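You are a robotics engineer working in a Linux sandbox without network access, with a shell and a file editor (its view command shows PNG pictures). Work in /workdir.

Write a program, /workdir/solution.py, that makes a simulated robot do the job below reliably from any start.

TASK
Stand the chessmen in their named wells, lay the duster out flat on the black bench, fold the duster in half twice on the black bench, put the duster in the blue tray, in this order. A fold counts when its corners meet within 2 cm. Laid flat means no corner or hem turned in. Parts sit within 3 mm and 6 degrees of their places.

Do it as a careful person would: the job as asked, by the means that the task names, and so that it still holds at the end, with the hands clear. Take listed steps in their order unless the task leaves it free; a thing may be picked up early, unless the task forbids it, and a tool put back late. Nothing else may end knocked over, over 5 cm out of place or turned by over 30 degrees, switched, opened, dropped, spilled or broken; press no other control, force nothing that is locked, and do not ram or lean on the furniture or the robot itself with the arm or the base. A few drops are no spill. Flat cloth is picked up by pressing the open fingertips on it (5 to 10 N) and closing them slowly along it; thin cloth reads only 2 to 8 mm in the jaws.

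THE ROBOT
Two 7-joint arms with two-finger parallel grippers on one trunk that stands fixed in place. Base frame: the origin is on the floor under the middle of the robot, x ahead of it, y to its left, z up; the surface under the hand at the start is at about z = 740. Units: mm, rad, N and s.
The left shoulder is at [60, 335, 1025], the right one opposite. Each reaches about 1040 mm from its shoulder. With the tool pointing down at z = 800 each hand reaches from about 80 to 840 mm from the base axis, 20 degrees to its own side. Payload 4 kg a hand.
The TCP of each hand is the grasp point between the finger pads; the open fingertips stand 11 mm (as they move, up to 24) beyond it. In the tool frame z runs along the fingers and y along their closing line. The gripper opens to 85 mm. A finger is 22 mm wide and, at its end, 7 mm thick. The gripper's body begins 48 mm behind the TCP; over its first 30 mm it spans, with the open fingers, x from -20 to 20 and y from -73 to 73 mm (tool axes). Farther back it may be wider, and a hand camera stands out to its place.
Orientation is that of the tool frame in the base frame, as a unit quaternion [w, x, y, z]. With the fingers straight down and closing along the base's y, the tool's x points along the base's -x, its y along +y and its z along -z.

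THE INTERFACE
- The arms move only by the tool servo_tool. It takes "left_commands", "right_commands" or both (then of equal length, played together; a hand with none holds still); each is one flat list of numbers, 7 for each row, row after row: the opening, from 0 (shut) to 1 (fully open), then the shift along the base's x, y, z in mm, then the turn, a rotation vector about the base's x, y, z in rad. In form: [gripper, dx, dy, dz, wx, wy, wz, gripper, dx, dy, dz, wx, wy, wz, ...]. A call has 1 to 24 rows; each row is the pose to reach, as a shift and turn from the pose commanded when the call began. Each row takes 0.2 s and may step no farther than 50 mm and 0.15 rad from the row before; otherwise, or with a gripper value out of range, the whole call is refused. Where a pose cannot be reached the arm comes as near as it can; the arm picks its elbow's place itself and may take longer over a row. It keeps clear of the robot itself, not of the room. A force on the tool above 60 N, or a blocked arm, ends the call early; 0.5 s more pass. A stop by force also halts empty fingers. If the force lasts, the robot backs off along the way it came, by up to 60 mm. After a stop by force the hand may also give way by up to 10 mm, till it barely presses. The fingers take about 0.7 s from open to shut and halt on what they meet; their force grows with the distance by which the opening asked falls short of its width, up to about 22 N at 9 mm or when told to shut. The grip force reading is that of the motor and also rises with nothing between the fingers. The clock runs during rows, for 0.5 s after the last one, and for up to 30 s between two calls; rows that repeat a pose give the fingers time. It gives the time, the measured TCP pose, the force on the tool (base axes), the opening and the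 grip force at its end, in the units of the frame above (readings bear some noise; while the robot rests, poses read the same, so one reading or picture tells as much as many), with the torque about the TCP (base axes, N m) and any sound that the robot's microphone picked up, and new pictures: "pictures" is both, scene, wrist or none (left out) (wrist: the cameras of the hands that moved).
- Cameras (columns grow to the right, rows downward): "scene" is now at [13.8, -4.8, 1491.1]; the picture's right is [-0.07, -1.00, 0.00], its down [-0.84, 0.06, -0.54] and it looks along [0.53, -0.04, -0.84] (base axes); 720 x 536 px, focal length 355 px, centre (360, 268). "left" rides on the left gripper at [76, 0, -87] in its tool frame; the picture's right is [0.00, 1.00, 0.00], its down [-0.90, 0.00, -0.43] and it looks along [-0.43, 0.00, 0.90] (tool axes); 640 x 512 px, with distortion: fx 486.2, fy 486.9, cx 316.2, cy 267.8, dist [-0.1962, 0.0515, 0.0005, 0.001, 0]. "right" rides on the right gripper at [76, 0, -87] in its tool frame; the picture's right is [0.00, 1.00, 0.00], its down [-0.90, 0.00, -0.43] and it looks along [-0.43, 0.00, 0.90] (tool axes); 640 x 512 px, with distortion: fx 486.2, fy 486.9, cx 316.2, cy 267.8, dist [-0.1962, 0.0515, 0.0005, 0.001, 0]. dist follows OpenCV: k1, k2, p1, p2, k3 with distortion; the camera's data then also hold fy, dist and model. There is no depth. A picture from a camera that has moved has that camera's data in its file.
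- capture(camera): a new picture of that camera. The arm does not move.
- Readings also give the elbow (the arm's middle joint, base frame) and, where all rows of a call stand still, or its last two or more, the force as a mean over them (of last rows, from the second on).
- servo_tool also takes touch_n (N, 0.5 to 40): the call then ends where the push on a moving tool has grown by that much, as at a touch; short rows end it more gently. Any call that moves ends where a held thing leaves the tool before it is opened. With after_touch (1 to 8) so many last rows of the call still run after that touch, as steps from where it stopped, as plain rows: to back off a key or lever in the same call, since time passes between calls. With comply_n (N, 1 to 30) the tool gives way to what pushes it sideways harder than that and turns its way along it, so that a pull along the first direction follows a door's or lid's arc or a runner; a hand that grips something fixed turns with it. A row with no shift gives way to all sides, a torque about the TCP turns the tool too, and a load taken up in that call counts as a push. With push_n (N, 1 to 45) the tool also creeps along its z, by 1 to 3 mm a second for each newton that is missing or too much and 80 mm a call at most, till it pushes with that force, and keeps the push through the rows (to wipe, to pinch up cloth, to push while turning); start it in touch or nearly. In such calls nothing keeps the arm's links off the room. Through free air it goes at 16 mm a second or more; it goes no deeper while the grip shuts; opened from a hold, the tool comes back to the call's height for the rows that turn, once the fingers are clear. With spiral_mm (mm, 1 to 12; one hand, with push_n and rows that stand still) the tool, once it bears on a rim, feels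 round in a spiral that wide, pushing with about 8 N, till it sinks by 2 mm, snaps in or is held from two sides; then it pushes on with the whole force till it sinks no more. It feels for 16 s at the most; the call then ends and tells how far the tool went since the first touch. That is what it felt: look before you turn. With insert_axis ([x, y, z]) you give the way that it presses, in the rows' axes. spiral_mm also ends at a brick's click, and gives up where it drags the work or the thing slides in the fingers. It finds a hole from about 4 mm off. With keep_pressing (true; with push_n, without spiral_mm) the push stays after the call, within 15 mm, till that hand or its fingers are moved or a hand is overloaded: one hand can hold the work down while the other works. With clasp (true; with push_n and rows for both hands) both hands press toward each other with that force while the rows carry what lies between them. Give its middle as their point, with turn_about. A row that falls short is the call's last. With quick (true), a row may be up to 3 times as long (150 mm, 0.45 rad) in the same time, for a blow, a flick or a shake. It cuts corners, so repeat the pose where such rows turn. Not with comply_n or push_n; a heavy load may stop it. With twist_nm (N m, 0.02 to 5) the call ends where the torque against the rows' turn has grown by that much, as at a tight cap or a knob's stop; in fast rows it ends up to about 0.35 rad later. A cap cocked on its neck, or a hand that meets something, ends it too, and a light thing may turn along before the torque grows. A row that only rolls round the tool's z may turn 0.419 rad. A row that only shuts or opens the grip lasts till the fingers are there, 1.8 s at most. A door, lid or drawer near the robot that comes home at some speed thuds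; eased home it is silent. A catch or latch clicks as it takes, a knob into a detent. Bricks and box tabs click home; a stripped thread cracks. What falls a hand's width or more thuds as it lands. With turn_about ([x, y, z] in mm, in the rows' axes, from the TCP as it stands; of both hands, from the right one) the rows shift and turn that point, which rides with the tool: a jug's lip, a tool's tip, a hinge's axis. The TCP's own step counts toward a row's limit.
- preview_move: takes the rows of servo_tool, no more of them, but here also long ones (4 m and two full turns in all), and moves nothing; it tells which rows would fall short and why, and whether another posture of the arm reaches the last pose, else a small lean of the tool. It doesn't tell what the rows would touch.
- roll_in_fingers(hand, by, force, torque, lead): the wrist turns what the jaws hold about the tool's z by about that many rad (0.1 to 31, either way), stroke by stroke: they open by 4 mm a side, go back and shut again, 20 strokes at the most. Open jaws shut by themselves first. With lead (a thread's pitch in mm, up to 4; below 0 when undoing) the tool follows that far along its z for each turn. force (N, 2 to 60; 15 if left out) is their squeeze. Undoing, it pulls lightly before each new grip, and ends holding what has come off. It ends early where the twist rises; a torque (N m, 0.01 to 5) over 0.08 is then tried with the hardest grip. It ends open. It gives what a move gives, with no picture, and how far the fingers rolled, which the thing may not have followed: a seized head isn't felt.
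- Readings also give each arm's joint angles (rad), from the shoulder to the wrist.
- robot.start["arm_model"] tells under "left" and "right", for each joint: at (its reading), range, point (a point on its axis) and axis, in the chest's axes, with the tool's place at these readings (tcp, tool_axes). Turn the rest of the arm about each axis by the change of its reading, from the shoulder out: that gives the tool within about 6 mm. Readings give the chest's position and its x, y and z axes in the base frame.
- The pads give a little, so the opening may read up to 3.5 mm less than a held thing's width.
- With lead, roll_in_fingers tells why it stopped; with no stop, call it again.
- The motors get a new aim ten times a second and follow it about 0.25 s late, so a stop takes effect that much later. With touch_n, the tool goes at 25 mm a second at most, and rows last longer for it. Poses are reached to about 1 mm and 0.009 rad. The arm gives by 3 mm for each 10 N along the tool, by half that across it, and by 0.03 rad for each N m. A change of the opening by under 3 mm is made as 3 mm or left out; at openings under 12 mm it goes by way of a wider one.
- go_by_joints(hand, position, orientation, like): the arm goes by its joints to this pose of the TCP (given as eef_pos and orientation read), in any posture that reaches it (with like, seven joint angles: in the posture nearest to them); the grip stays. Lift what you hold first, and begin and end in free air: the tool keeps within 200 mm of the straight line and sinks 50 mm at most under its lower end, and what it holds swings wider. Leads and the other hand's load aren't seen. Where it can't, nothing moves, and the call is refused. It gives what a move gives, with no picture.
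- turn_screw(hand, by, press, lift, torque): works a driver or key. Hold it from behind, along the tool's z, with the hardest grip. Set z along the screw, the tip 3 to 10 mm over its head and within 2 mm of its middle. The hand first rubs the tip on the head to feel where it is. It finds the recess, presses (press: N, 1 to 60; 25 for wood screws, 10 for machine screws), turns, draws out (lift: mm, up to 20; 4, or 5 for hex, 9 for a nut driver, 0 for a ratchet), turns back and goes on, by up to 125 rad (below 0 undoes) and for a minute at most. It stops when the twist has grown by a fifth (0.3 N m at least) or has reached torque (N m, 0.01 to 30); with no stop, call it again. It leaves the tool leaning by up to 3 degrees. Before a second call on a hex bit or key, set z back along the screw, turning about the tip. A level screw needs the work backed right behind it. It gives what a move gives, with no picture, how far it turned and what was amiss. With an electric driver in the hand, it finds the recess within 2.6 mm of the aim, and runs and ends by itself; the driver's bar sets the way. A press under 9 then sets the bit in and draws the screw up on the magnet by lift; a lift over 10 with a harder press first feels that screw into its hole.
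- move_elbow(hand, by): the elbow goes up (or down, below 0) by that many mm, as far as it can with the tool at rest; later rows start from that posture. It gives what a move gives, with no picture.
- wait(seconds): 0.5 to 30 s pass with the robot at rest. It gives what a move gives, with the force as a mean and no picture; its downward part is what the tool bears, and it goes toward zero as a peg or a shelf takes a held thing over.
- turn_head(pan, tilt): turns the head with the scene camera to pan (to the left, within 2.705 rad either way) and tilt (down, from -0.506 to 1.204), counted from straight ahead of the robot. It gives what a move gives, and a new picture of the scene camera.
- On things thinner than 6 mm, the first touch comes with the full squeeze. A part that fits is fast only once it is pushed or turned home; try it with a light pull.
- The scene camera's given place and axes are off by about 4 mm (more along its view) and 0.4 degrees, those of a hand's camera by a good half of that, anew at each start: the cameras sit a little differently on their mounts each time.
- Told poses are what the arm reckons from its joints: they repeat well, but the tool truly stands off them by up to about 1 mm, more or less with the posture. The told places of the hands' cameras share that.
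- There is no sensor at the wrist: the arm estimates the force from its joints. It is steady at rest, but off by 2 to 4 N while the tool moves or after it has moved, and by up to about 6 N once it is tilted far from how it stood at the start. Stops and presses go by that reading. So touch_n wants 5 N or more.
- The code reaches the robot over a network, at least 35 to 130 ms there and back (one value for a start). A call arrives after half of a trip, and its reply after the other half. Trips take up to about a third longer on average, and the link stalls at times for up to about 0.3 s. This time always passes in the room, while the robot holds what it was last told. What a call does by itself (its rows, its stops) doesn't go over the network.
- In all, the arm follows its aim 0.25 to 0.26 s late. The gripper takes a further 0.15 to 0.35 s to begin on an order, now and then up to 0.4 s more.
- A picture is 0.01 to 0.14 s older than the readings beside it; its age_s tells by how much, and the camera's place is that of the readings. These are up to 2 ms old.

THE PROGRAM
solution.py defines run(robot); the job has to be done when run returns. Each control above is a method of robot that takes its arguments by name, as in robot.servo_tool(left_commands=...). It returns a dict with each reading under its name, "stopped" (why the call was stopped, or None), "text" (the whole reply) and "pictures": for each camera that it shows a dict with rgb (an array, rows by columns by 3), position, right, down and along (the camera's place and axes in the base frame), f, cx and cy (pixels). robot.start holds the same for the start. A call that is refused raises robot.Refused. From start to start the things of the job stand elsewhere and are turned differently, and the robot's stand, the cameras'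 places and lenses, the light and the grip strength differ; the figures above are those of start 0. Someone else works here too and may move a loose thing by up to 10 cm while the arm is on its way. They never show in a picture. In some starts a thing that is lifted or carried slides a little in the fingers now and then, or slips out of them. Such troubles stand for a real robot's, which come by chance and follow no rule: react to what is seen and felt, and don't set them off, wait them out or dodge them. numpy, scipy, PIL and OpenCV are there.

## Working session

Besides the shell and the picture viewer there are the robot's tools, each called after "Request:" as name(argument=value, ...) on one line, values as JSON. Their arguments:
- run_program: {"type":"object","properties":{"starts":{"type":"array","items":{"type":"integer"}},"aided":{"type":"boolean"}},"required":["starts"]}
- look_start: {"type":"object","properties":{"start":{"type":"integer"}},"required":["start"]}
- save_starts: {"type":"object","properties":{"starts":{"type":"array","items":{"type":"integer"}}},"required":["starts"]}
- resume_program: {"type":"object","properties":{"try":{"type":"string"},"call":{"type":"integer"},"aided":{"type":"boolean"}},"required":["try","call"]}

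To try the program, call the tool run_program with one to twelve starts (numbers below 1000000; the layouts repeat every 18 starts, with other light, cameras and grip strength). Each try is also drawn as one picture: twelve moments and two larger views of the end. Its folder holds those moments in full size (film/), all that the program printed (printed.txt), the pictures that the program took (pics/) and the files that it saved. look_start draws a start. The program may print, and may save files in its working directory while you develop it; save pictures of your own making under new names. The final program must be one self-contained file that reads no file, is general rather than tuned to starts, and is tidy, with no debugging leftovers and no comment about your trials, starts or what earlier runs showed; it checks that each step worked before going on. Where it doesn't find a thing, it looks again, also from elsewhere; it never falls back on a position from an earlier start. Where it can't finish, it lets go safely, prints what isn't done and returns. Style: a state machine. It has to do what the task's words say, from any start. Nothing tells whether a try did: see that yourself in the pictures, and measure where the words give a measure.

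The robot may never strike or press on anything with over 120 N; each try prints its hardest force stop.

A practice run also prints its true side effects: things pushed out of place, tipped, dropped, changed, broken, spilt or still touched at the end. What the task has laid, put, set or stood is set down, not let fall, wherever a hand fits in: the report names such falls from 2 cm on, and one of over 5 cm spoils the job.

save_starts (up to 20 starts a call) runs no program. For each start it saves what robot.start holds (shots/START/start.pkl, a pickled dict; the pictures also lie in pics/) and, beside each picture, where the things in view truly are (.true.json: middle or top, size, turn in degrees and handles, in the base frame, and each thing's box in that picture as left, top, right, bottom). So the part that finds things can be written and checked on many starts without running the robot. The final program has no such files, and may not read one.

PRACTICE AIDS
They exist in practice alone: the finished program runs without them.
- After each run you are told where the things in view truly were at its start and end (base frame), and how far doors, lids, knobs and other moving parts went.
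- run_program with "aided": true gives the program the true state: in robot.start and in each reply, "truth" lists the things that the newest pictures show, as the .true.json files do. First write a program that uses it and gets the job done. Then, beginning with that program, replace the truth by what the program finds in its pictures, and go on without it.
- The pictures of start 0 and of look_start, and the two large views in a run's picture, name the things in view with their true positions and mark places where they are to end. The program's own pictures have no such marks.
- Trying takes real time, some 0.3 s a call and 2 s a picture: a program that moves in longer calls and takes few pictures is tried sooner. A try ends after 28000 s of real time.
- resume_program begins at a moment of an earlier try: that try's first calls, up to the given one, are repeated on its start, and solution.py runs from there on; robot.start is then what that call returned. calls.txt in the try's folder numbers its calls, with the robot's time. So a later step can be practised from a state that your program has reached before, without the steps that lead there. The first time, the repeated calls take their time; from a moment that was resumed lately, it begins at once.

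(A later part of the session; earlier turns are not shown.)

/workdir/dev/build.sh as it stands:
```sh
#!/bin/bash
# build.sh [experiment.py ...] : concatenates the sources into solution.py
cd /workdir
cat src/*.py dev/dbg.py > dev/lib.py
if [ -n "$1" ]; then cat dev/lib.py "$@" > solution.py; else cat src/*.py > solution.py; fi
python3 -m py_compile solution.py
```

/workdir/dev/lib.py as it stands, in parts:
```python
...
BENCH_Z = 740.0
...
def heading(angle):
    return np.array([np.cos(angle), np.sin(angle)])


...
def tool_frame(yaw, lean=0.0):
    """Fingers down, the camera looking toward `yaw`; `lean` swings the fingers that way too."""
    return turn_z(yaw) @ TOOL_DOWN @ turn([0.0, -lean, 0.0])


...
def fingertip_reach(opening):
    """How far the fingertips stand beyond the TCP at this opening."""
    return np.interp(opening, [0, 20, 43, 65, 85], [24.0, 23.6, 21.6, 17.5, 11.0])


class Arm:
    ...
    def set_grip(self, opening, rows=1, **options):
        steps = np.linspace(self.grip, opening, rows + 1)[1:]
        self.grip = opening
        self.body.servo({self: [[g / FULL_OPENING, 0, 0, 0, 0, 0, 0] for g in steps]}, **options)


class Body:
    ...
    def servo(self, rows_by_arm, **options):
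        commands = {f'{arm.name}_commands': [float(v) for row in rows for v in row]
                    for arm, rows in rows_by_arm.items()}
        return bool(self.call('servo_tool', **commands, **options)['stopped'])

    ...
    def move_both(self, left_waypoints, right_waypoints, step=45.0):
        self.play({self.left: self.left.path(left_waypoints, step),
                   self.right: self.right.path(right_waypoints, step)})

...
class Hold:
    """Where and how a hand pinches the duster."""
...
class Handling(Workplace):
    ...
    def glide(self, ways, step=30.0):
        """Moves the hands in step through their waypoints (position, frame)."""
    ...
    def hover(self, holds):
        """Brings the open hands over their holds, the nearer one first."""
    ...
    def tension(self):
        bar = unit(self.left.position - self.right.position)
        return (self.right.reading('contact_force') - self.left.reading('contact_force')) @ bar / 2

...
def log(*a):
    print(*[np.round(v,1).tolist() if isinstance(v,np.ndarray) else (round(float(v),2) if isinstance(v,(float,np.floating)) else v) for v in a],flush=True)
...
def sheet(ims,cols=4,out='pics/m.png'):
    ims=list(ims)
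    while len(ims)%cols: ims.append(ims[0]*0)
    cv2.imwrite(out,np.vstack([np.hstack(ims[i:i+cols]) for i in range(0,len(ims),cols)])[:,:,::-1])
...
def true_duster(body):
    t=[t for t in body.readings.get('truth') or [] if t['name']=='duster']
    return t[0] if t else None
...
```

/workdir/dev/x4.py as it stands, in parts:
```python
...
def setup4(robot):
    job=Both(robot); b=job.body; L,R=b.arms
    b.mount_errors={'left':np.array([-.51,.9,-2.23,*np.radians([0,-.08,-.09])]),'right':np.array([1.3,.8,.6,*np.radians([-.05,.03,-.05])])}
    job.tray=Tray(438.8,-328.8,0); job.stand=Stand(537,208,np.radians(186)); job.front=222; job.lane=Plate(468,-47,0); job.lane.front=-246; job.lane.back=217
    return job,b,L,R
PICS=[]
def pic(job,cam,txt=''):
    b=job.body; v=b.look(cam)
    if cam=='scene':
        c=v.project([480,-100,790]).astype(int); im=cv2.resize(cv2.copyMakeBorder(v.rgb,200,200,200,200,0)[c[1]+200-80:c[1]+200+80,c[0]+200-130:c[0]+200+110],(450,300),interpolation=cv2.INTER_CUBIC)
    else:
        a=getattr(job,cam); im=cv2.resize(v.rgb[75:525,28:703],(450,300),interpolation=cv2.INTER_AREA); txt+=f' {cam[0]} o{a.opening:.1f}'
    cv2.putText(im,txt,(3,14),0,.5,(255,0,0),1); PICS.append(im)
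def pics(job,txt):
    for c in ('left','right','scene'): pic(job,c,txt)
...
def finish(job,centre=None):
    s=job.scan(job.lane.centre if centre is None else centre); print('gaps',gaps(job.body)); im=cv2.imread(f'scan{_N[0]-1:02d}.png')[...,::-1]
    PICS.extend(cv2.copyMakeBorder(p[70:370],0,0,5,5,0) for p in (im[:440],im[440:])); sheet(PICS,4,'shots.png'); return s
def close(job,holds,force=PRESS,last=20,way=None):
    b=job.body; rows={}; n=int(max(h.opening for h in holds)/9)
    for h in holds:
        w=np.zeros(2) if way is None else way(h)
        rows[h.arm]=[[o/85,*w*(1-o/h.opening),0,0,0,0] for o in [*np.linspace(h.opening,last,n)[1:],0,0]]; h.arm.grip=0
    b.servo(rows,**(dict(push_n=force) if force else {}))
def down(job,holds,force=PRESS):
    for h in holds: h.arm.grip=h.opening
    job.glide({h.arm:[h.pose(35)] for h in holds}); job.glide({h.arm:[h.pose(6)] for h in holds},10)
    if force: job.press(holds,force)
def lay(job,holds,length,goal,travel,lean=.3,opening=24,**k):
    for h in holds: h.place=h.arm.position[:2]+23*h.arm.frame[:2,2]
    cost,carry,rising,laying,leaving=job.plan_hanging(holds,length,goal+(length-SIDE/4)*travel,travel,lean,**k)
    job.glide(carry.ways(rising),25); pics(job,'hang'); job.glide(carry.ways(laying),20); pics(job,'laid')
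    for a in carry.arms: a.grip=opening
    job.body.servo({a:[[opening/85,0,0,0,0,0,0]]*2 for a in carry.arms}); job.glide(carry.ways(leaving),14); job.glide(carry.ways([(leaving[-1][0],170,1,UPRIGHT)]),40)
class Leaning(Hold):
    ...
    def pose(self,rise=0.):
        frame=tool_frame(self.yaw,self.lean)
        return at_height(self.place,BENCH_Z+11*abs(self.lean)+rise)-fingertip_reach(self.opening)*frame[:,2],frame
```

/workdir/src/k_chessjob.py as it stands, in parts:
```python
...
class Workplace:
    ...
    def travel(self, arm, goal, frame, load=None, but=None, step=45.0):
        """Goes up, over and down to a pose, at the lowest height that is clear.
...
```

```bash
cd /workdir && sed -n 290,540p src/m_clothjob.py; cat dev/dbg.py
```

```text
            for hold in missing:
                hold.place, hold.opening = hold.place + 6 * hold.body, hold.opening + 7
                hold.arm.set_grip(hold.opening)
        raise Setback('the duster could not be pinched')

    def check_grip(self, carry):
        if min(arm.opening for arm in carry.arms) < 0.9:
            raise Setback('the duster slipped from the fingers')

    def tension(self):
        bar = unit(self.left.position - self.right.position)
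        return (self.right.reading('contact_force') - self.left.reading('contact_force')) @ bar / 2

    def stretch(self, carry, widest):
        """Draws the hands apart, step by step, until the cloth between them is just taut."""
        for _ in range(30):
            apart = self.left.position - self.right.position
            carry.width, tension = np.linalg.norm(apart), self.tension()
            if tension > 3.2 or carry.width > widest:
                break
            self.body.servo({arm: [[0, *3 * arm.side * unit(apart), 0, 0, 0]] for arm in carry.arms})
            self.check_grip(carry)
        flog('  stretched',carry.width,tension,self.left.opening,self.right.opening) #DBG
        carry.width -= max(tension - 2.5, 0)

    def shake(self, carry):
        swing = at_height(45 * left_of(carry.bar()), 0)
        rows = [[0, *(k * swing), 0, 0, 0] for k in (1, 1, -1, -1, 1, 1, -1, -1, 0, 0, 0, 0, 0)]
        self.body.servo({arm: rows for arm in carry.arms}, quick=True)

    def unpinch(self, holds, forward):
        """Presses the fingertips down and opens them, which spreads the pleat again.

        The hands move on meanwhile, `forward` and apart, so that the cloth stays taut.
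        """
        self.press(holds, 5.0)
        middle, rows = np.mean([hold.arm.position[:2] for hold in holds], 0), {}
        for hold in holds:
            ways = np.array([forward, unit(hold.arm.position[:2] - middle)])
            shares = np.abs(ways @ hold.arm.frame[:2, 1])
            hold.arm.grip = hold.opening
            steps = [(o, shares * o / 2) for o in np.linspace(14, hold.opening, 4)]
            steps += [(hold.opening, shares * hold.opening / 2 + further) for further in ((7, 2), (14, 4), (21, 6))]
            rows[hold.arm] = [[o / FULL_OPENING, *gone @ ways, 0, 0, 0, 0] for o, gone in steps]
        self.body.servo(rows, push_n=5.0)
        self.body.servo({h.arm: [[h.arm.grip / FULL_OPENING, 0, 0, rise, 0, 0, 0]
                                 for rise in (10, 25, 60, 100, 140)] for h in holds})


class Cloth(Handling):
    """States that lay out, fold and put away the duster."""

    def __init__(self, robot):
        super().__init__(robot)
        self.last_area = 0.0

    @staticmethod
    def hold_at(arm, spot, hem=None):
        """A pinch near a spot. Its pleat runs along the `hem` that the hands share, else into the cloth."""
        if hem is None:
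            inset, opening = (40, 56) if spot.is_tip else (16, 46)
            return Hold(arm, spot.place + inset * spot.inward, spot.inward, opening)
        across = left_of(hem) * np.sign(left_of(hem) @ spot.inward)
        return Hold(arm, spot.place + 31 * across + 16 * spot.is_tip * hem, spot.inward, 44, hem)

    def pair_cost(self, a, b, corners):
        """Low for two spots, `b` counter-clockwise from `a`, that are likely to lie on one hem."""
        shape, length, along = self.shape, np.linalg.norm(b.place - a.place), unit(b.place - a.place)
        if length < 120:
            return np.inf
        cost = sum(min(spot.doubt, 3.5 + 0.3 * spot.doubt) for spot in (a, b))
        if shape.joined(a, b):
            cost += (2 + 2 * (shape.area > 0.85 * SIDE ** 2)) * (2 - a.is_tip - b.is_tip) - length / 45
        elif a.is_tip and b.is_tip and not shape.joined(b, a):
            facing = min(a.inward @ along, -b.inward @ along)
            cost += 4 - min(length, SIDE) / 70 + 20 * max(facing - 0.8, 0) + 8 * (length > SIDE + 12)
        elif not (a.is_tip or b.is_tip) and any(shape.joined(a, c) and shape.joined(c, b) for c in corners):
            cost += 10 - length / 70
        else:
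            return np.inf
        if shape.area > 0.7 * SIDE ** 2:
            as_before = abs(along @ self.lane.axes[:, 1]) > 0.7 and shape.area < self.last_area + 0.02 * SIDE ** 2
            cost += shape.folds_facing(along) / 40 + 6 * as_before
        return cost

    def laying(self, trail, length):
        """Stations that drag the hanging duster down onto the lane, or in over the bench's front edge."""
        lane = self.lane
        if trail > 0:
            end = max(SIDE / 2 + 18 - length, lane.front + 95)
            start = min(end + length + 145, lane.back)
            profile = [(start, length + 45), (start - 10, length - 10), (start - 110, length - 75),
                       (end + 100, 45), (end - 12, 22), (end, 4)]
        else:
            edge = lane.front
            end = np.clip(edge + length + 25, SIDE / 2 - 62, max(650 - lane.centre[0], SIDE / 2 - 62))
            profile = [(edge - 35, length + 45), (edge - 35, 100), (edge + 30, 45), (end - 50, 28),
                       (end + 12, 22), (end, 4)]
        return [(lane.place((along, 0), BENCH_Z)[:2], rise, 1, UPRIGHT) for along, rise in profile]

    def plan_spread(self, spots, arms, trail=None):
        """Cost, carry and stations for hanging the duster by one or two spots and laying it out."""
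        a, b = spots[0], spots[-1]
        hems = [a.hems[1], b.hems[0]] if self.shape.joined(a, b) else [None, None]
        holds = sorted(map(self.hold_at, arms, spots, hems), key=lambda hold: -hold.arm.side)
        carry, (forward, across) = Carry(holds), self.lane.axes.T
        if len(holds) > 1:
            carry.swing = wrap(bearing(across) - bearing(carry.bar(0)))
            ahead = -left_of(carry.bar(0))
            sides = [hold.body @ ahead for hold in holds]
            trail = np.sign(sum(sides) + 0.004 * (self.shape.centre - carry.middle) @ ahead)
            tips = {arm: spot.is_tip for arm, spot in zip(arms, spots)}
            goals = [forward * (np.sign(side) if abs(side) > 0.3 else trail) - across * hold.arm.side * tips[hold.arm]
                     for hold, side in zip(holds, sides)]
            angles = [carry.swing if hems[0] is not None else wrap(bearing(goal) - hold.yaw)
                      for goal, hold in zip(goals, holds)]
        else:
            angles = [wrap(bearing(forward * trail) - holds[0].yaw)]
        turns = [[(2 * abs(angle) * (1 - share), angle * share) for share in (1, 0.75, 0.5, 0.25)] for angle in angles]
        by_corners = len(spots) > 1 and all(spot.is_tip and spot.doubt < 6 for spot in spots)
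        length = 255 if by_corners else 310 if len(spots) > 1 else 350
        rising = carry.rising(self.lane.place((120 if trail > 0 else -100, 0), BENCH_Z)[:2], length + 70)
        laying = self.laying(trail, length)
        return self.arrange(carry, rising + laying, turns) + 0.8 * (trail > 0), carry, rising, laying

    def best_spread(self):
        tips, best = self.shape.tips()[:7], (np.inf,)
        corners = [tip for tip in tips if tip.doubt < 4]
        options = [(14 + min(tip.doubt, 3.5 + 0.3 * tip.doubt) + 15 * max(self.shape.area / SIDE ** 2 - 0.45, 0),
                    [tip], [arm], trail) for tip in tips[:4] for arm in self.body.arms for trail in (-1, 1)]
        for a, b in itertools.permutations(tips + self.shape.hems(), 2):
            cost = self.pair_cost(a, b, corners)
            options += [(cost, [a, b], arms, None) for arms in (self.body.arms, self.body.arms[::-1])
                        if cost < np.inf and arms[0].side * unit(a.place - b.place) @ self.lane.axes[:, 1] > -0.45]
        for count, (cost, *option) in enumerate(sorted(options, key=lambda option: option[0])):
            if cost + 1 >= best[0]:
                break
            if count > 60 and len(option[0]) > 1 and not all(spot.is_tip for spot in option[0]) and count % 5:
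                continue
            extra, *plan = self.plan_spread(*option)
            if cost + extra < best[0]:
                best = (cost + extra, *plan)
                self.note=''.join('c' if p.is_tip else 'h' for p in option[0])+('-' if plan[2][0][0][0]<plan[2][-1][0][0] else '+'); self.note=self.note.upper() if self.shape.joined(option[0][0],option[0][-1]) else self.note; said=(cost,extra,self.note,*[(p.place.round().tolist(),round(p.doubt,1)) for p in option[0]]) #DBG
        if best[0] == np.inf:
            raise Setback('the duster is out of reach')
        flog(' spread',*said) #DBG
        return best[1:]

    def spread(self):
        """Hangs the duster by the best spots that show, and drags it out over the lane."""
        carry, rising, laying = self.best_spread()
        self.last_area = self.shape.area
        self.take_up(carry.holds)
        carry.width = np.linalg.norm(carry.holds[0].place - carry.holds[-1].place)
        self.glide(carry.ways(rising), 40)
        self.check_grip(carry)
        if len(carry.holds) > 1:
            self.stretch(carry, 300)
            self.glide(carry.ways(rising[-1:]))
        self.shake(carry)
        self.glide(carry.ways(laying), 28)
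        self.unpinch(carry.holds, unit(laying[-1][0] - laying[0][0]))
        self.note+=f'{carry.width:.0f}' #DBG

    def crowding(self, middle, travel, half):
        """High if a cloth of these half sizes, lying here, would be near the stand, the tray or the edge."""
        points = Plate(*middle, bearing(travel)).place(edge_model(np.array(half), 0)[0], BENCH_Z)
        gaps = [self.tray.distance(points).min(), self.stand.distance(points).min(), points[:, 0].min() - self.front]
        return 8 * np.sum(np.exp(-np.array(gaps) / 14))

    def plan_hanging(self, holds, length, end, travel, lean, floor=0.0, drag=32.0, room=99.0):
        """Cost, carry and stations for hanging the duster by a crease and laying it down behind the hands."""
        carry, axis = Carry(holds), at_height(lean * left_of(travel), 0)
        carry.swing = wrap(bearing(left_of(travel)) - bearing(carry.bar(0)), np.pi)
        top = length + 30 + 6 * floor
        profile = [(length + 2 * drag, top - floor, 0), (length + drag, length - 10, 0.1),
                   (length + drag - 70, length - 62, 0.5), (28, 28, 0.9), (0, 9, 1)]
        laying = [(end - back * travel, floor + rise, 1, share * axis) for back, rise, share in profile]
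        rising = [(carry.middle, rise, 0, UPRIGHT) for rise in (70, top)]
        rising += [(carry.middle + gone * (laying[0][0] - carry.middle), top, gone, UPRIGHT) for gone in (0.5, 1)]
        pleat = SIDE / 2 - length
        leaving = [(end + min(share * pleat, room) * travel, floor + rise, 1, axis) for share, rise in ((1.4, 14), (2, 50))]
        cost = self.arrange(carry, rising + laying + leaving, [[(0, carry.swing)]] * 2)
        return cost + 0.5 * abs(carry.swing) + 2 * (0.5 - lean), carry, rising, laying, leaving

    def best_hanging(self, options):
        """The cheapest plan among options of an extra cost and the arguments of plan_hanging."""
        best = (np.inf,)
        for extra, *option in sorted(options, key=lambda option: option[0]):
            if extra + 0.5 < best[0]:
                cost, *plan = self.plan_hanging(*option)
                if cost + extra < best[0]:
                    best = (cost + extra, option[3], *plan)
                    said=(cost,extra,option[2],round(np.degrees(bearing(option[3]))),option[4],round(np.degrees(plan[0].swing))) #DBG
        if best[0] == np.inf:
            raise Setback('the hands cannot take the duster where it lies')
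        flog(' fix hang',*said) #DBG
        self.crease_way = best[1]
        return best[2:]

    def hang_and_lay(self, carry, rising, laying, leaving, opening):
        self.take_up(carry.holds)
        SNAP(self,'pinched') #DBG
        self.glide(carry.ways(rising), 25)
        SNAP(self,'hang') #DBG
        self.check_grip(carry)
        self.glide(carry.ways(laying), 20)
        SNAP(self,'laid') #DBG
        for arm in carry.arms:
            arm.grip = opening
        self.body.servo({arm: [[opening / FULL_OPENING, 0, 0, 0, 0, 0, 0]] * 2 for arm in carry.arms})
        self.glide(carry.ways(leaving), 14)
        self.glide(carry.ways([(leaving[-1][0], 170, 1, UPRIGHT)]), 40)

    def fold(self, count):
        """Folds the duster in half: first across the bench, then along it, the hands side by side."""
        corners = self.shape.corners()
        middles = (corners + np.roll(corners, -1, 0)) / 2
        creases = sorted((middles[0::2], middles[1::2]), key=lambda ends: np.linalg.norm(ends[0] - ends[1]))
        if count == 1:
            opening, half, ways = 44, (SIDE / 4, SIDE / 2), [(0, -90), (0, 90), (0.5, -105), (0.5, 75), (0.5, -75), (0.5, 105)]
        else:
            opening, half, ways, creases = 70, (SIDE / 4, SIDE / 4), [(0, 0), (0.5, -15), (1, 180), (1.5, 165)], creases[:1]
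        options = []
        for ends, (extra, angle), shift, lean in itertools.product(
                creases + [ends[::-1] for ends in creases], ways, [(0, 0), (40, 0), (0, 50), (40, 50)], (0.5, 0.3, 0.1)):
            goal, travel = self.lane.centre + shift, heading(np.radians(angle))
            holds = [Hold(arm, end + 17 * unit(other - end), unit(other - end), opening)
                     for arm, end, other in zip(self.body.arms, ends, ends[::-1])]
            extra += self.crowding(goal, travel, half) + self.crowding(goal - 65 * travel, travel, half) / 2
            if unit(ends[0] - ends[1])[1] > -0.3:
                options.append((extra + np.linalg.norm(goal - (500, -20)) / 150, holds, (SIDE - opening) / 2,
                                goal + (SIDE / 4 - opening / 2) * travel, travel, lean))
        self.hang_and_lay(*self.best_hanging(options), 8 + 8 * count)

    def plan_put_away(self, outside, opening, step, leans=(0.5, 0.3, 0.1, 0.0)):
        corners = self.shape.corners()
        sides = np.roll(corners, -1, 0) - corners
        k = np.argmin([left_of(unit(side)) @ self.crease_way for side in sides])
        inward, along, depth = left_of(unit(sides[k])), unit(sides[k]), opening - outside
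        places = [corners[k] + 17 * along, corners[k] + sides[k] - 17 * along]
        options = []
        for slant, lean, aside in itertools.product((0, -0.12, -0.24), leans, (0, 14)):
            holds = [Hold(arm, place + (opening / 2 - outside) * inward, inward, opening, along)
                     for arm, place in zip(self.body.arms, sorted(places, key=lambda place: -place[1]))]
            for hold in holds:
                hold.step = step
            travel = heading(self.tray.yaw + np.pi / 2 * round((bearing(-inward) - self.tray.yaw) / (np.pi / 2)) + slant)
            end = self.tray.centre + (0, aside) + (SIDE / 4 - depth - 2) * travel
            options.append((4 * abs(slant) + aside / 30, holds, SIDE / 2 - depth, end, travel, lean, 4.0, 10.0, depth - 40 * abs(slant)))
        return self.best_hanging(options)

# ---- DEV ONLY
import time as _time, json as _json
_T0=_time.time()
def log(*a):
    print(*[np.round(v,1).tolist() if isinstance(v,np.ndarray) else (round(float(v),2) if isinstance(v,(float,np.floating)) else v) for v in a],flush=True)
def brief(arm,tag=''):
    r=arm.body.readings; log(tag,'t',r['t'],arm.name[0],arm.position,'F',arm.reading('contact_force'),'o',arm.opening,'g',arm.reading('grip_force'),(r['stopped'] or '')[:40],'rt',round(_time.time()-_T0))
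def truth(body,name='duster',cam='scene'):
    if cam: body.look(cam)
    out=[t for t in body.readings.get('truth',[]) if t['name']==name]
    if name=='duster':
        if not out: return None
        t=out[0]; log('duster',np.array(t['own_corners']).astype(int).tolist(),'open',t['lies_open'],'top',t['top_z'],'t',body.readings['t'],'rt',round(_time.time()-_T0)); return np.array(t['own_corners'],float)
    return out
def loadpic(path):
    path=path[:-4] if path.endswith('.png') else path
    d=_json.load(open(path+'.json')); d['rgb']=cv2.imread(path+'.png')[:,:,::-1].copy(); return d
def crop(path,size=90,out=450):
    v=View(loadpic(path)); bl=blobs(yellow_mask(v))
    if not bl: return cv2.resize(v.rgb,(out,out))
    c=((bl[0].min(0)+bl[0].max(0))/2).astype(int); size=max(size,int(np.ptp(bl[0],axis=0).max()/2+10))
    im=cv2.copyMakeBorder(v.rgb,500,500,500,500,cv2.BORDER_CONSTANT)[c[1]+500-size:c[1]+500+size,c[0]+500-size:c[0]+500+size]
    im=cv2.resize(im,(out,out),interpolation=cv2.INTER_CUBIC); p=path.split('/'); cv2.putText(im,p[-3][-7:]+' '+p[-1][:5],(3,14),0,.5,(0,255,0),1); return im
def sheet(ims,cols=4,out='pics/m.png'):
    ims=list(ims)
    while len(ims)%cols: ims.append(ims[0]*0)
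    cv2.imwrite(out,np.vstack([np.hstack(ims[i:i+cols]) for i in range(0,len(ims),cols)])[:,:,::-1])
import pickle as _pickle
_LOG=[]; _N=[0]
def flog(*a):
    if not _LOG: _LOG.append(open('log.txt','w'))
    print(*[np.round(v,1).tolist() if isinstance(v,np.ndarray) else (round(float(v),2) if isinstance(v,(float,np.floating)) else v) for v in a],file=_LOG[0],flush=True)
def true_duster(body):
    t=[t for t in body.readings.get('truth') or [] if t['name']=='duster']
    return t[0] if t else None
_TR=[]
def trace(body,control,arguments):
    if not _TR: _TR.append(open('trace.txt','w')); _TR.append(0)
    _TR[1]+=1; r=body.readings; f=lambda k,n=0:' '.join(f'{v:.{n}f}' for v in np.atleast_1d(r.get(k,0)))
    print(_TR[1],f"{r['t']:.1f}",control[:7],*[f'{k}={v}' for k,v in arguments.items() if 'comm' not in k and np.isscalar(v)],*[f"|{a[0]} {f(a+'_eef_pos',1)} F {f(a+'_contact_force',1)} o {f(a+'_opening',1)} q {f(a+'_joint angles',1)}" for a in ('left','right')],(r.get('stopped') or '')[:70],file=_TR[0],flush=True)
def draw_shape(shape,views,C=None,marks=(),half=220):
    p=Plan(shape.centre-half,shape.centre+half+.5,1.); H=shape.plan.value(shape.height,p.points); M=shape.covers(p.points)
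    v=views[0]; im=v.sample(v.rgb,at_height(p.points,CLOTH_Z+ndimage.gaussian_filter(H,3)*M)).astype(np.uint8)
    col=cv2.applyColorMap(np.clip(np.sqrt((np.maximum(H,-1)+1)/45)*255,0,255).astype(np.uint8),cv2.COLORMAP_TURBO)[...,::-1]*M[...,None]
    out=[]
    for k,im in enumerate((im,col)):
        im=im[::-1,::-1].astype(np.uint8).copy(); Q=lambda q:tuple(int(v) for v in np.array(im.shape[1::-1])-1-np.round(p.pixels(q)))
        if C is not None:
            for c in C: cv2.circle(im,Q(c),5,(0,255,0) if c[2]<745 else (255,255,255),1)
        if k:
            for t in shape.tips()[:6]: cv2.putText(im,f'{t.doubt:.0f}',Q(t.place-14*t.inward-[5,-5]),0,.55,(255,255,255),2)
        else: cv2.putText(im,f'c {shape.centre[0]:.0f},{shape.centre[1]:.0f} a{shape.area/SIDE**2:.2f}',(4,2*half-6),0,.5,(255,255,255),1)
        out.append(im[:2*half,:2*half])
    return np.vstack(out)
def dump(job,views,hidden,centre):
    t=true_duster(job.body); C=np.array(t['own_corners']) if t else None; s=job.shape
    flog('scan',_N[0],'area',s.area/SIDE**2,'floor',s.floor,'true',t and t['lies_open'],C,'t',job.body.readings['t'],'rt',_time.time()-_T0)
    for tip in s.tips()[:6]: flog('   tip',tip.place,tip.doubt,np.round(tip.marks,2).tolist(),'true' if C is not None and np.linalg.norm(C-at_height(tip.place,741),axis=1).min()<7 else '')
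    cv2.imwrite(f'scan{_N[0]:02d}.png',draw_shape(s,views,C)[:,:,::-1])
    _pickle.dump(dict(centre=centre,truth=t,views=[dict(jpg=cv2.imencode('.jpg',v.rgb,[1,97])[1],valid=np.packbits(v.valid),hidden=np.packbits(h),f=v.f,centre=v.centre,position=v.position,axes=v.axes) for v,h in zip(views,hidden)]),open(f'scan{_N[0]:02d}.pkl','wb')); _N[0]+=1
def load_scan(path):
    d=_pickle.load(open(path,'rb')); views=[]; hidden=[]
    for q in d['views']:
        v=View.__new__(View); v.rgb=cv2.imdecode(q['jpg'],1); sh=v.rgb.shape[:2]; un=lambda a:np.unpackbits(a)[:sh[0]*sh[1]].reshape(sh)>0
        v.valid=un(q['valid']); v.f,v.centre,v.position,v.axes=q['f'],q['centre'],q['position'],q['axes']; views.append(v); hidden.append(un(q['hidden']))
    return views,hidden,d['centre'],d['truth']
def SNAP(job,txt): pass
```

```bash
cd /workdir && cat > dev/e.py <<'E'
def run(robot):
    job,b,L,R=setup4(robot); Y=np.array([0,1.]); HEM=-125
    hl=Hold(L,(468,22-8),-Y,50); hl.yaw=-np.pi/2
    job.hover([hl]); R.grip=85; job.travel(R,np.array([468,-235,830.]),tool_frame(np.pi/2,.55))
    down(job,[hl]); close(job,[hl],last=14)
    b.servo({L:[[0,0,0,r,0,0,0] for r in (6,14,22,30)]})
    print(L.opening)
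    def at(rise,lean=0.,y=14):
        f=tool_frame(-np.pi/2,lean); job.glide({L:[(np.array([468,y,BENCH_Z+rise+11*lean])-24*f[:,2],f)]},15)
        pic(job,'right',f'{rise} {lean}'); pic(job,'scene',f'{rise} {lean}'); t=true_duster(b); log(rise,lean,np.array(t['own_corners']).astype(int).tolist())
    at(30); at(60); at(60,.3); at(90,.3); at(120,.3); at(150,.3); at(150,0); at(150,.5)
    sheet(PICS,4,'shots.png')
E
dev/build.sh dev/x4.py dev/e.py; cat src/g_hand.py; sed -n 1,130p src/k_chessjob.py
```

```text
# ---------------------------------------------------------------- the hand's shape

def finger_boxes(opening):
    """Boxes (low and high corner, tool frame) around the pads, fingers and their links."""
    tip, pad = fingertip_reach(opening), opening / 2
    one_side = [((-11, pad, tip - 38), (11, pad + 7.5, tip)),
                ((-8, pad, tip - 38), (8, pad + 13, tip - 5)),
                ((-18, max(pad - 6, 0), tip - 52), (18, pad + 30, tip - 37)),
                ((-20, max(pad - 20, 0), tip - 68), (20, min(pad + 42, 73), tip - 52)),
                ((-20, 0, -100), (20, 63 + 0.12 * opening, tip - 68))]
    other_side = [((a[0], -b[1], a[2]), (b[0], -a[1], b[2])) for a, b in one_side]
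    return np.array(one_side + other_side, float)


WRIST_BOXES = np.array([((-38, -38, -150), (38, 38, -85)), ((-52, -20, -128), (0, 20, -80)),
                        ((30, -24, -128), (100, 24, -76)), ((0, -48, -195), (90, 48, -125)),
                        ((-48, -48, -360), (48, 48, -150))], float)


def hand_boxes(opening):
    return np.concatenate([finger_boxes(opening), WRIST_BOXES])


def hand_clearance(position, frame, opening, points):
    """The least distance from the hand to any of the points."""
    local = (points - position) @ frame
    local = local[(np.abs(local[:, :2]).max(1) < 140) & (local[:, 2] < 65)]
    if len(local) == 0:
        return 40.0
    boxes = hand_boxes(opening)
    outside = np.maximum(np.maximum(boxes[:, 0] - local[:, None], local[:, None] - boxes[:, 1]), 0)
    return min(float(np.sqrt((outside ** 2).sum(2).min())), 40.0)


def hand_corners(position, frame, boxes):
    return [position + block(*box.T) @ frame.T for box in boxes]


def fingers_in(view, arm):
    """The pixels of a hand's own camera that its fingers cover."""
    parts = hand_corners(arm.position, arm.frame, finger_boxes(max(arm.opening, 0))[[0, 1, 2, 5, 6, 7]])
    return grow(silhouette(view, parts), 8)


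def robot_in(view, body):
    """The pixels of the head camera that the arms cover."""
    parts = []
    for arm in body.arms:
        joints = [arm.shoulder - 170 * UP, arm.shoulder, arm.reading('elbow'),
                  arm.position - WRIST_TO_TCP * arm.frame[:, 2]]
        for a, b in zip(joints, joints[1:]):
            parts += [ball(62, a + t * (b - a)) for t in np.linspace(0, 1, 12)]
        parts += hand_corners(arm.position, arm.frame, hand_boxes(arm.opening))
    ahead = [part for part in parts if ((part - view.position) @ view.axes[:, 2]).min() > 10]
    return grow(silhouette(view, ahead), 3)


# ---------------------------------------------------------------- the other things on the bench

LEAFLET_WIDTH, LEAFLET_DEPTH, LEAFLET_HEIGHT = 420.0, 195.0, 265.0
BENCH_PLAN = Plan((150, -860), (1150, 860), 4.0)


def white_mask(view, hidden):
    """Bright, nearly colourless pixels."""
    colours, pale = channels(view), paleness(view)
    under = view.sample(pale, at_height(BENCH_PLAN.points[40:130, 110:320], BENCH_Z))
    return (pale > np.median(under) + 0.45) & (colours.min(0) > 0.68 * colours.max(0)) & ~hidden


class Leaflet:
    """The tent card at the back of the bench, given by the ends of its front foot."""

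    def __init__(self, right_end, left_end):
        along = unit(left_end - right_end)
        spare = max(LEAFLET_WIDTH - np.linalg.norm(left_end - right_end), 0) + 5
        start, back = right_end - spare * along, -left_of(along)
        length = np.linalg.norm(left_end - right_end) + 2 * spare
        u, v = np.meshgrid(np.linspace(0, length, 36), np.linspace(0, LEAFLET_DEPTH, 41))
        rise = LEAFLET_HEIGHT * (1 - np.abs(2 * v / LEAFLET_DEPTH - 1))
        sheet = at_height(start + u[..., None] * along + v[..., None] * back, BENCH_Z + rise)
        self.points = sheet.reshape(-1, 3)
        self.solid = sheet[::20, ::35].reshape(-1, 3)


def find_leaflet(view, hidden):
    """Finds the straight front foot of the largest white thing."""
    white = cleaned(white_mask(view, hidden), 40)
    face = BENCH_PLAN.of(view, white) > 0.5
    face = cv2.morphologyEx(face.astype(np.uint8), cv2.MORPH_CLOSE, np.ones((5, 5))) > 0
    face[:75] = False
    found = blobs(face, 1500)
    if not found:
        return None
    columns = np.unique(found[0][:, 0])
    foot = BENCH_PLAN.places([(c, found[0][found[0][:, 0] == c, 1].min()) for c in columns])
    lines = [np.abs((foot - a) @ left_of(unit(b - a))) < 5
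             for a, b in itertools.combinations(foot[::5], 2) if abs(bearing(b - a) - np.pi / 2) < 0.8]
    if not lines:
        return None
    on_line = foot[max(lines, key=np.sum)]
    return Leaflet(on_line[0], on_line[-1])


def red_spots(view, mask):
    """Rough places of the red things in a mask; a long blob gives one for each end."""
    spots = []
    for pixels in blobs(mask, 12):
        places = view.on_plane(pixels, BENCH_Z + 25)[:, :2]
        area = len(pixels) * (np.linalg.norm(view.on_plane(pixels[0], BENCH_Z) - view.position) / view.f) ** 2
        if area > 250 and 150 < places[:, 0].mean() < 900 and abs(places[:, 1].mean()) < 800:
            spots.append(places.mean(0))
    return spots


# ---------------------------------------------------------------- the job

CAMERA_IN_TOOL = np.array([76.0, 0.0, -87.0])
PAD_HALF_LENGTH = 19.0
LEANS = np.radians([0, 10, -10, 20, -20, 30, -30])


def surface_points(man):
    """Points about 6 mm apart that enclose a chessman."""
    ring = heading(np.arange(10) * np.pi / 5).T
    levels = np.append(np.arange(0, man.kind.height, 6.0), man.kind.height)
    points = []
    for z in levels:
        near = man.kind.points[np.abs(man.kind.points[:, 2] - z) < 4]
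        radius = np.hypot(near[:, 0], near[:, 1]).max() if len(near) else 10.0
        points.append(at_height(radius * ring, z))
    return man.place(np.concatenate(points))


def grasp_pose(kind, foot, yaw, lean):
    """The hand's pose for holding a standing chessman by its head."""
    frame = tool_frame(yaw, lean)
    pad_middle = foot + (kind.tip_height + PAD_HALF_LENGTH) * UP
    return pad_middle - (fingertip_reach(kind.width) - PAD_HALF_LENGTH) * frame[:, 2], frame


class Workplace:
    """What is known about the bench, and safe ways over it."""

    def __init__(self, robot):
        self.body = Body(robot)
        self.left, self.right = self.body.arms
        self.stand = self.leaflet = self.tray = None
        self.loose = []    # chessmen on the bench
        self.seated = {}   # chessmen by well
        self.spots = []    # red things not yet looked at closely

    def seated_man(self, well):
        man = self.seated[well]
        return Man(man.kind, self.stand.place(WELLS[well], WELL_FLOOR), turn_z(self.stand.yaw) @ man.frame)

    @property
    def men(self):
        return self.loose + [self.seated_man(well) for well in self.seated]

    def obstacles(self, but=None):
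        """Points on everything that the hands must keep clear of."""
        points = [surface_points(man) for man in self.men if man is not but]
        for spot in self.spots:
            points += [surface_points(Man(KINDS['KING'], at_height(spot, BENCH_Z), np.eye(3)))]
        if self.stand:
            points.append(self.stand.place(Plan(-Stand.half, Stand.half + 1, 10).points.reshape(-1, 2)))
        if self.leaflet:
            points.append(self.leaflet.points)
        if self.tray:
            points.append(self.tray.place(edge_model(Tray.half, 0)[0][::2]))
        return np.concatenate(points) if points else np.zeros((0, 3))

    def travel(self, arm, goal, frame, load=None, but=None, step=45.0):
        """Goes up, over and down to a pose, at the lowest height that is clear.

        `load` holds points of what is carried, in the tool frame.
        """
        goal, start, points = np.asarray(goal, float), arm.position, self.obstacles(but)
        outward = unit((start + goal)[:2] / 2 - arm.shoulder[:2])

        def safe(position, row_frame):
            span = arm.posture(position, row_frame)[0]
            if not 250 < span < 728 or hand_clearance(position, row_frame, arm.grip, points) < 14:
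                return False
            if load is None:
                return True
            carried = position + load @ row_frame.T
            near = points[np.linalg.norm(points - carried.mean(0), axis=1) < 80]
            return not len(near) or np.linalg.norm(near[:, None] - carried, axis=2).min() > 14

        lowest = min(start[2], goal[2])
        for rise, bow in itertools.product(np.arange(0, 330, 20), (0, 70)):
            height = lowest + rise
            first, last = at_height(start, max(height, start[2])), at_height(goal, max(height, goal[2]))
            across = [(last, frame)]
            if bow:
                across.insert(0, ((first + last) / 2 + at_height(bow * outward, 0), None))
            if all(safe(*row[1:]) for row in arm.path(across, 25.0, start=first)):
                ends = [(first, None)] if first[2] > start[2] + 1 else []
                return arm.move(*ends, *across, *([(goal, frame)] if last[2] > goal[2] + 1 else []), step=step)
        raise Setback(f'no clear way for the {arm.name} hand')

    def park(self, *arms):
        """Takes the hands out of the head camera's view of the bench."""
        for arm in arms or self.body.arms:
            place = np.array([380.0, 560.0 if arm is self.left else -480.0, 1060.0])
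            if np.linalg.norm(arm.position - place) > 20:
                self.travel(arm, place, tool_frame(arm.side * np.pi / 2))
                arm.straighten()

    def look_poses(self, arm, target, distance, slant, yaws, lean=0.0):
        """Hand poses from which its camera sees the target `slant` off the vertical."""
        points, poses = self.obstacles(), []
        for yaw in yaws:
            frame = tool_frame(yaw, max(slant - 0.42, lean))
            eye = target + distance * at_height(-np.sin(slant) * heading(yaw), np.cos(slant))
            position = eye - frame @ CAMERA_IN_TOOL
            if arm.can_reach(position, frame) and hand_clearance(position, frame, arm.grip, points) > 18:
                poses.append((yaw, position, frame))
        return poses

    def effort(self, arm, position, frame):
        """A measure of how far the wrist must turn for a pose, and of how near its limit it gets."""
        roll = arm.posture(position, frame)[2]
        return abs(roll - arm.roll) + 4 * max(abs(roll - np.pi) - 2.3, 0)


class Chess(Workplace):
    """States that stand the chessmen in their wells. The left hand does this work."""

    def __init__(self, robot):
        super().__init__(robot)
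        self.labels = None
        self.man = self.well = self.grasp = self.held = None

    def survey(self):
        """Looks over the bench with the head camera."""
        self.park()
        view = self.body.aim_head((480, 170, BENCH_Z))
        hidden = robot_in(view, self.body)
        stand, strength = search_stand(view, hidden, (250, -350), (850, 700))
        if strength < 0.3:
            raise Setback('the stand is not to be seen')
```

Request:
resume_program(try="035_start4", call=306, aided=true)

```text
start 4: the program ran to its end; ended at 655 s after 32 calls; force stops 0; side effects: cm cloth is still touched; picture: runs/038_start4/film.png
truly, at the start (base frame, mm): cream show stand middle [535.0, 202.0, 752.0], turned -177.0 degrees; red bishop middle [250.0, 284.0, 771.0], turned 117.0 degrees; red queen middle [307.0, 286.0, 779.0], turned 48.0 degrees; red king middle [329.0, 574.0, 786.0], turned 127.0 degrees; red bishop middle [506.0, 364.0, 771.0], turned -146.0 degrees; red rook middle [487.0, 435.0, 766.0], turned -99.0 degrees; red knight middle [276.0, 189.0, 769.0], turned 129.0 degrees; red knight middle [354.0, 371.0, 769.0], turned 151.0 degrees; red rook middle [406.0, 438.0, 766.0], turned -169.0 degrees; duster middle [468.0, 36.0, 764.0], its own corners [[527.0, 19.0, 741.0], [520.0, -66.0, 741.0], [404.0, 53.0, 775.0], [442.0, 134.0, 773.0]], 20% lying open; black bench top [610.0, 30.0, 740.0], turned -90.0 degrees; tray top [440.0, -330.0, 744.0], turned -90.0 degrees; blue tray middle [440.0, -330.0, 751.0], turned -90.0 degrees
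truly, at the end (base frame, mm): cream show stand middle [537.0, 208.0, 752.0], turned -174.0 degrees; red bishop middle [250.0, 284.0, 771.0], turned 117.0 degrees; red queen middle [307.0, 286.0, 779.0], turned 48.0 degrees; red king middle [329.0, 574.0, 786.0], turned 127.0 degrees; red bishop middle [506.0, 364.0, 771.0], turned -146.0 degrees; red rook middle [487.0, 435.0, 766.0], turned -99.0 degrees; red knight middle [276.0, 189.0, 769.0], turned 129.0 degrees; red knight middle [354.0, 371.0, 769.0], turned 151.0 degrees; red rook middle [406.0, 438.0, 766.0], turned -169.0 degrees; duster middle [470.0, -21.0, 819.0], its own corners [[432.0, -50.0, 741.0], [493.0, -24.0, 741.0], [499.0, -20.0, 741.0], [423.0, -53.0, 741.0]], 12% lying open; tray top [431.0, -342.0, 744.0], turned -91.0 degrees; blue tray middle [431.0, -342.0, 751.0], turned -91.0 degrees; leaflet middle [833.0, 266.0, 873.0], turned -104.0 degrees
4.1
30 0.0 [[326, -99, 741], [613, -101, 741], [614, -103, 742], [327, -104, 741]]
60 0.0 [[337, -86, 741], [602, -89, 741], [602, -90, 742], [338, -91, 741]]
60 0.3 [[340, -82, 741], [599, -84, 741], [600, -85, 742], [341, -87, 741]]
90 0.3 [[359, -64, 741], [582, -70, 741], [583, -71, 742], [359, -68, 741]]
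120 0.3 [[382, -43, 741], [551, -53, 741], [554, -54, 742], [380, -47, 741]]
150 0.3 [[413, -32, 741], [502, -28, 741], [506, -27, 741], [411, -37, 741]]
150 0 [[412, -22, 741], [501, -27, 741], [506, -26, 741], [410, -28, 741]]
150 0.5 [[432, -50, 741], [493, -25, 741], [500, -20, 741], [423, -53, 741]]
```

View /workdir/runs/038_start4/shots.png

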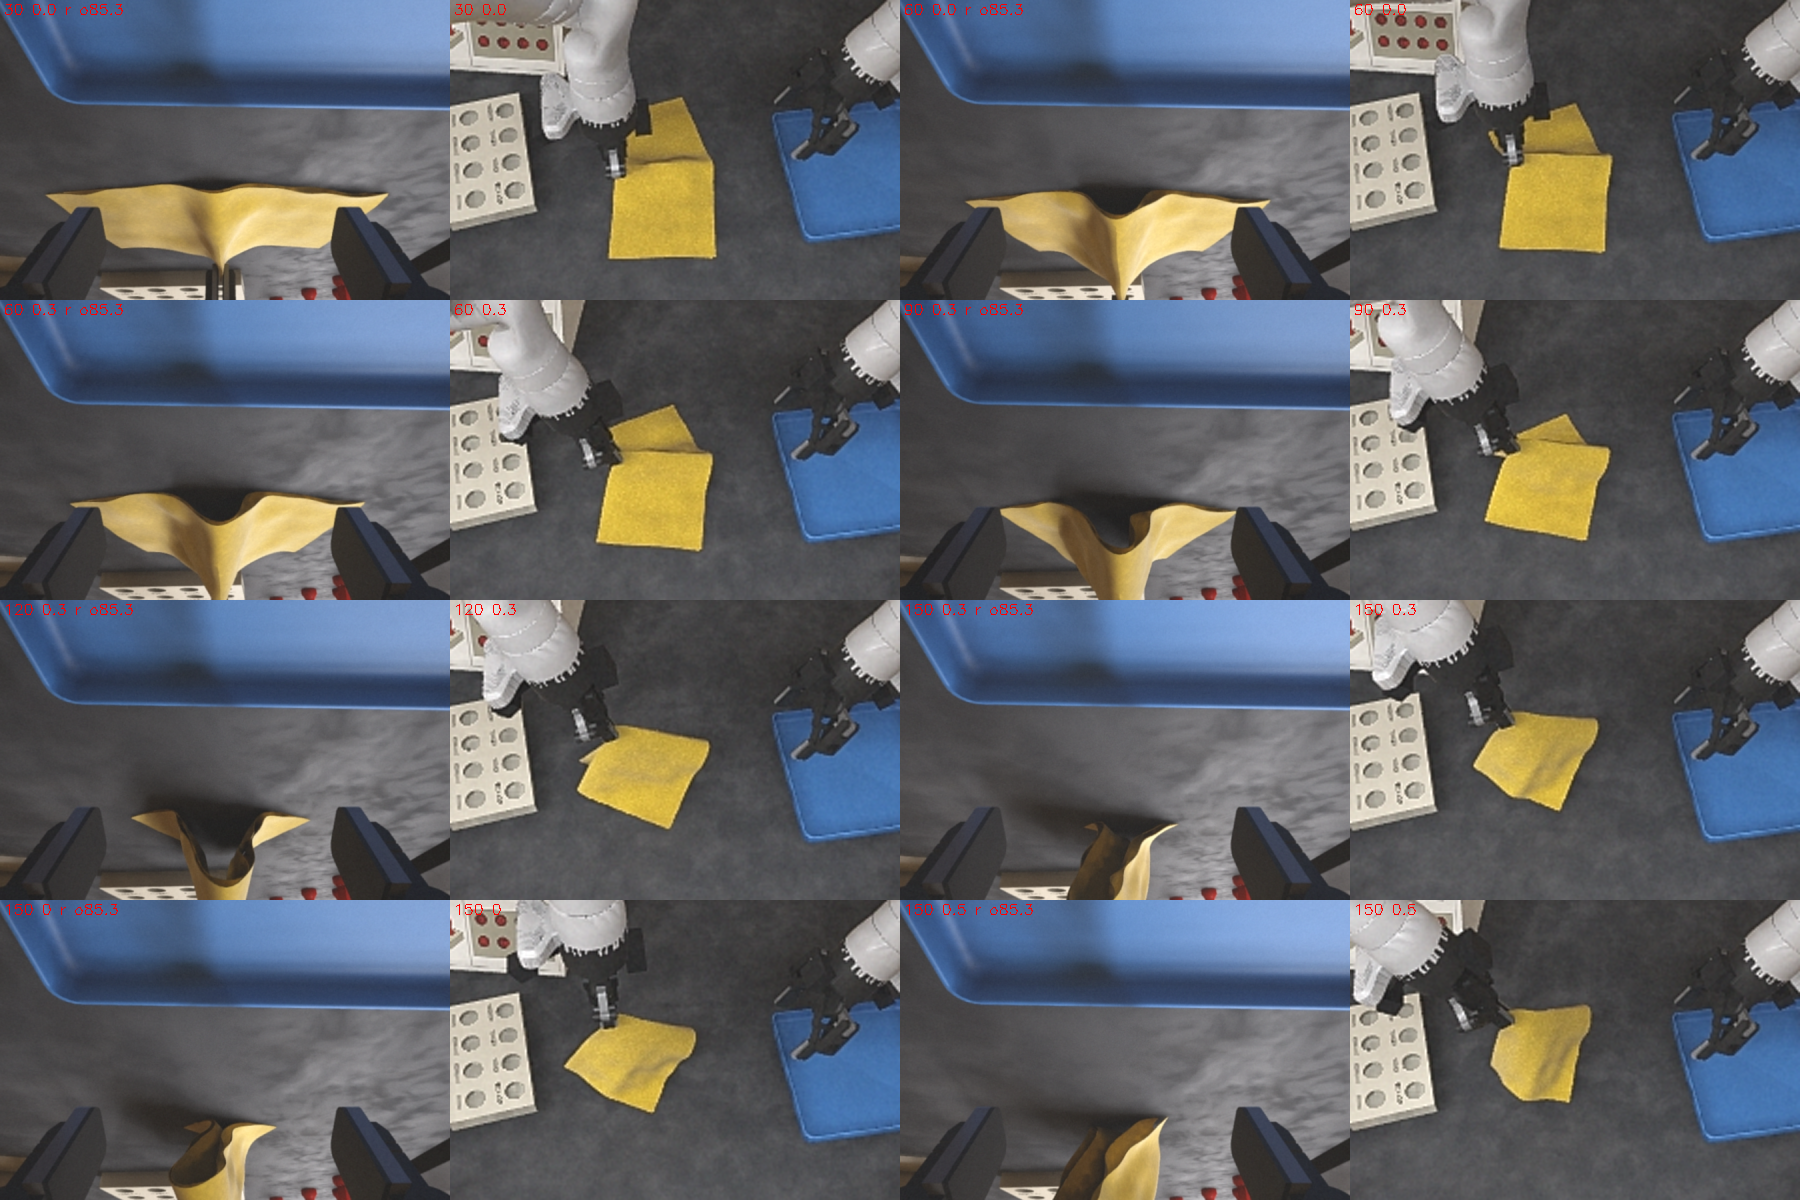

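```bash
cd /workdir && cat >> dev/x4.py <<'E'
def tip_pose(x,y,rise,yaw,lean,opening=0):
    f=tool_frame(yaw,lean); return np.array([x,y,BENCH_Z+rise])-fingertip_reach(opening)*f[:,2],f
def ridge(job,rise=80,lean=.3,ry=-98,rz=20,rl=.35,ro=66):
    b=job.body; L,R=b.arms; Y=np.array([0,1.])
    hl=Hold(L,(468,22-8),-Y,50); hl.yaw=-np.pi/2; hr=Hold(R,(468,ry),Y,ro); hr.yaw=np.pi/2
    R.grip=ro; L.grip=50; b.move_both([hl.pose(110)],[tip_pose(468,ry-30,130,np.pi/2,rl)])
    down(job,[hl]); close(job,[hl],last=14)
    b.servo({L:[[0,0,0,r,0,0,0] for r in (6,14,22,30)]})
    job.glide({L:[tip_pose(468,14,rise,-np.pi/2,lean)]},15); pic(job,'right','ridge')
    job.glide({R:[tip_pose(468,ry,rz,np.pi/2,rl)]},25); pic(job,'right','astride')
    R.set_grip(14,5); R.set_grip(0); pic(job,'right','shut'); pic(job,'scene','shut'); print(L.opening,R.opening)
    return hl,hr
E
cat > dev/e.py <<'E'
def run(robot):
    job,b,L,R=setup4(robot)
    hl,hr=ridge(job)
    job.glide({L:[tip_pose(468,14,90,-np.pi/2,0)],R:[tip_pose(468,-108,90,np.pi/2,0)]},12); pics(job,'level'); print(job.tension())
    lay(job,[hl,hr],121,np.array([480,-47.]),heading(0)); finish(job)
E
sed -i 's/job.glide(carry.ways(rising),25); pics/job.glide(carry.ways(rising[1:]),25); pics/' dev/x4.py
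dev/build.sh dev/x4.py dev/e.py
```

```text
(no output)
```

Request:
resume_program(try="035_start4", call=306, aided=true)

```text
start 4: the program ran to its end; ended at 674 s after 37 calls; force stops 0; side effects: none; picture: runs/039_start4/film.png
truly, at the start (base frame, mm): cream show stand middle [535.0, 202.0, 752.0], turned -177.0 degrees; red bishop middle [250.0, 284.0, 771.0], turned 117.0 degrees; red queen middle [307.0, 286.0, 779.0], turned 48.0 degrees; red king middle [329.0, 574.0, 786.0], turned 127.0 degrees; red bishop middle [506.0, 364.0, 771.0], turned -146.0 degrees; red rook middle [487.0, 435.0, 766.0], turned -99.0 degrees; red knight middle [276.0, 189.0, 769.0], turned 129.0 degrees; red knight middle [354.0, 371.0, 769.0], turned 151.0 degrees; red rook middle [406.0, 438.0, 766.0], turned -169.0 degrees; duster middle [468.0, 36.0, 764.0], its own corners [[527.0, 19.0, 741.0], [520.0, -66.0, 741.0], [404.0, 53.0, 775.0], [442.0, 134.0, 773.0]], 20% lying open; black bench top [610.0, 30.0, 740.0], turned -90.0 degrees; tray top [440.0, -330.0, 744.0], turned -90.0 degrees; blue tray middle [440.0, -330.0, 751.0], turned -90.0 degrees
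truly, at the end (base frame, mm): cream show stand middle [537.0, 208.0, 752.0], turned -174.0 degrees; red bishop middle [250.0, 284.0, 771.0], turned 117.0 degrees; red queen middle [307.0, 286.0, 779.0], turned 48.0 degrees; red king middle [329.0, 574.0, 786.0], turned 127.0 degrees; red bishop middle [506.0, 364.0, 771.0], turned -146.0 degrees; red rook middle [487.0, 435.0, 766.0], turned -99.0 degrees; red knight middle [276.0, 189.0, 769.0], turned 129.0 degrees; red knight middle [354.0, 371.0, 769.0], turned 151.0 degrees; red rook middle [406.0, 438.0, 766.0], turned -169.0 degrees; duster middle [494.0, -58.0, 748.0], its own corners [[441.0, -137.0, 745.0], [443.0, -130.0, 741.0], [456.0, -133.0, 741.0], [461.0, -138.0, 741.0]], 25% lying open; black bench top [610.0, 30.0, 740.0], turned -90.0 degrees; tray top [431.0, -342.0, 744.0], turned -91.0 degrees; leaflet middle [833.0, 266.0, 873.0], turned -104.0 degrees
2.0 2.7
-0.9998264755172459
gaps ([7, 8, 13, 16, 20, 20], 0.25, 767.0)
```

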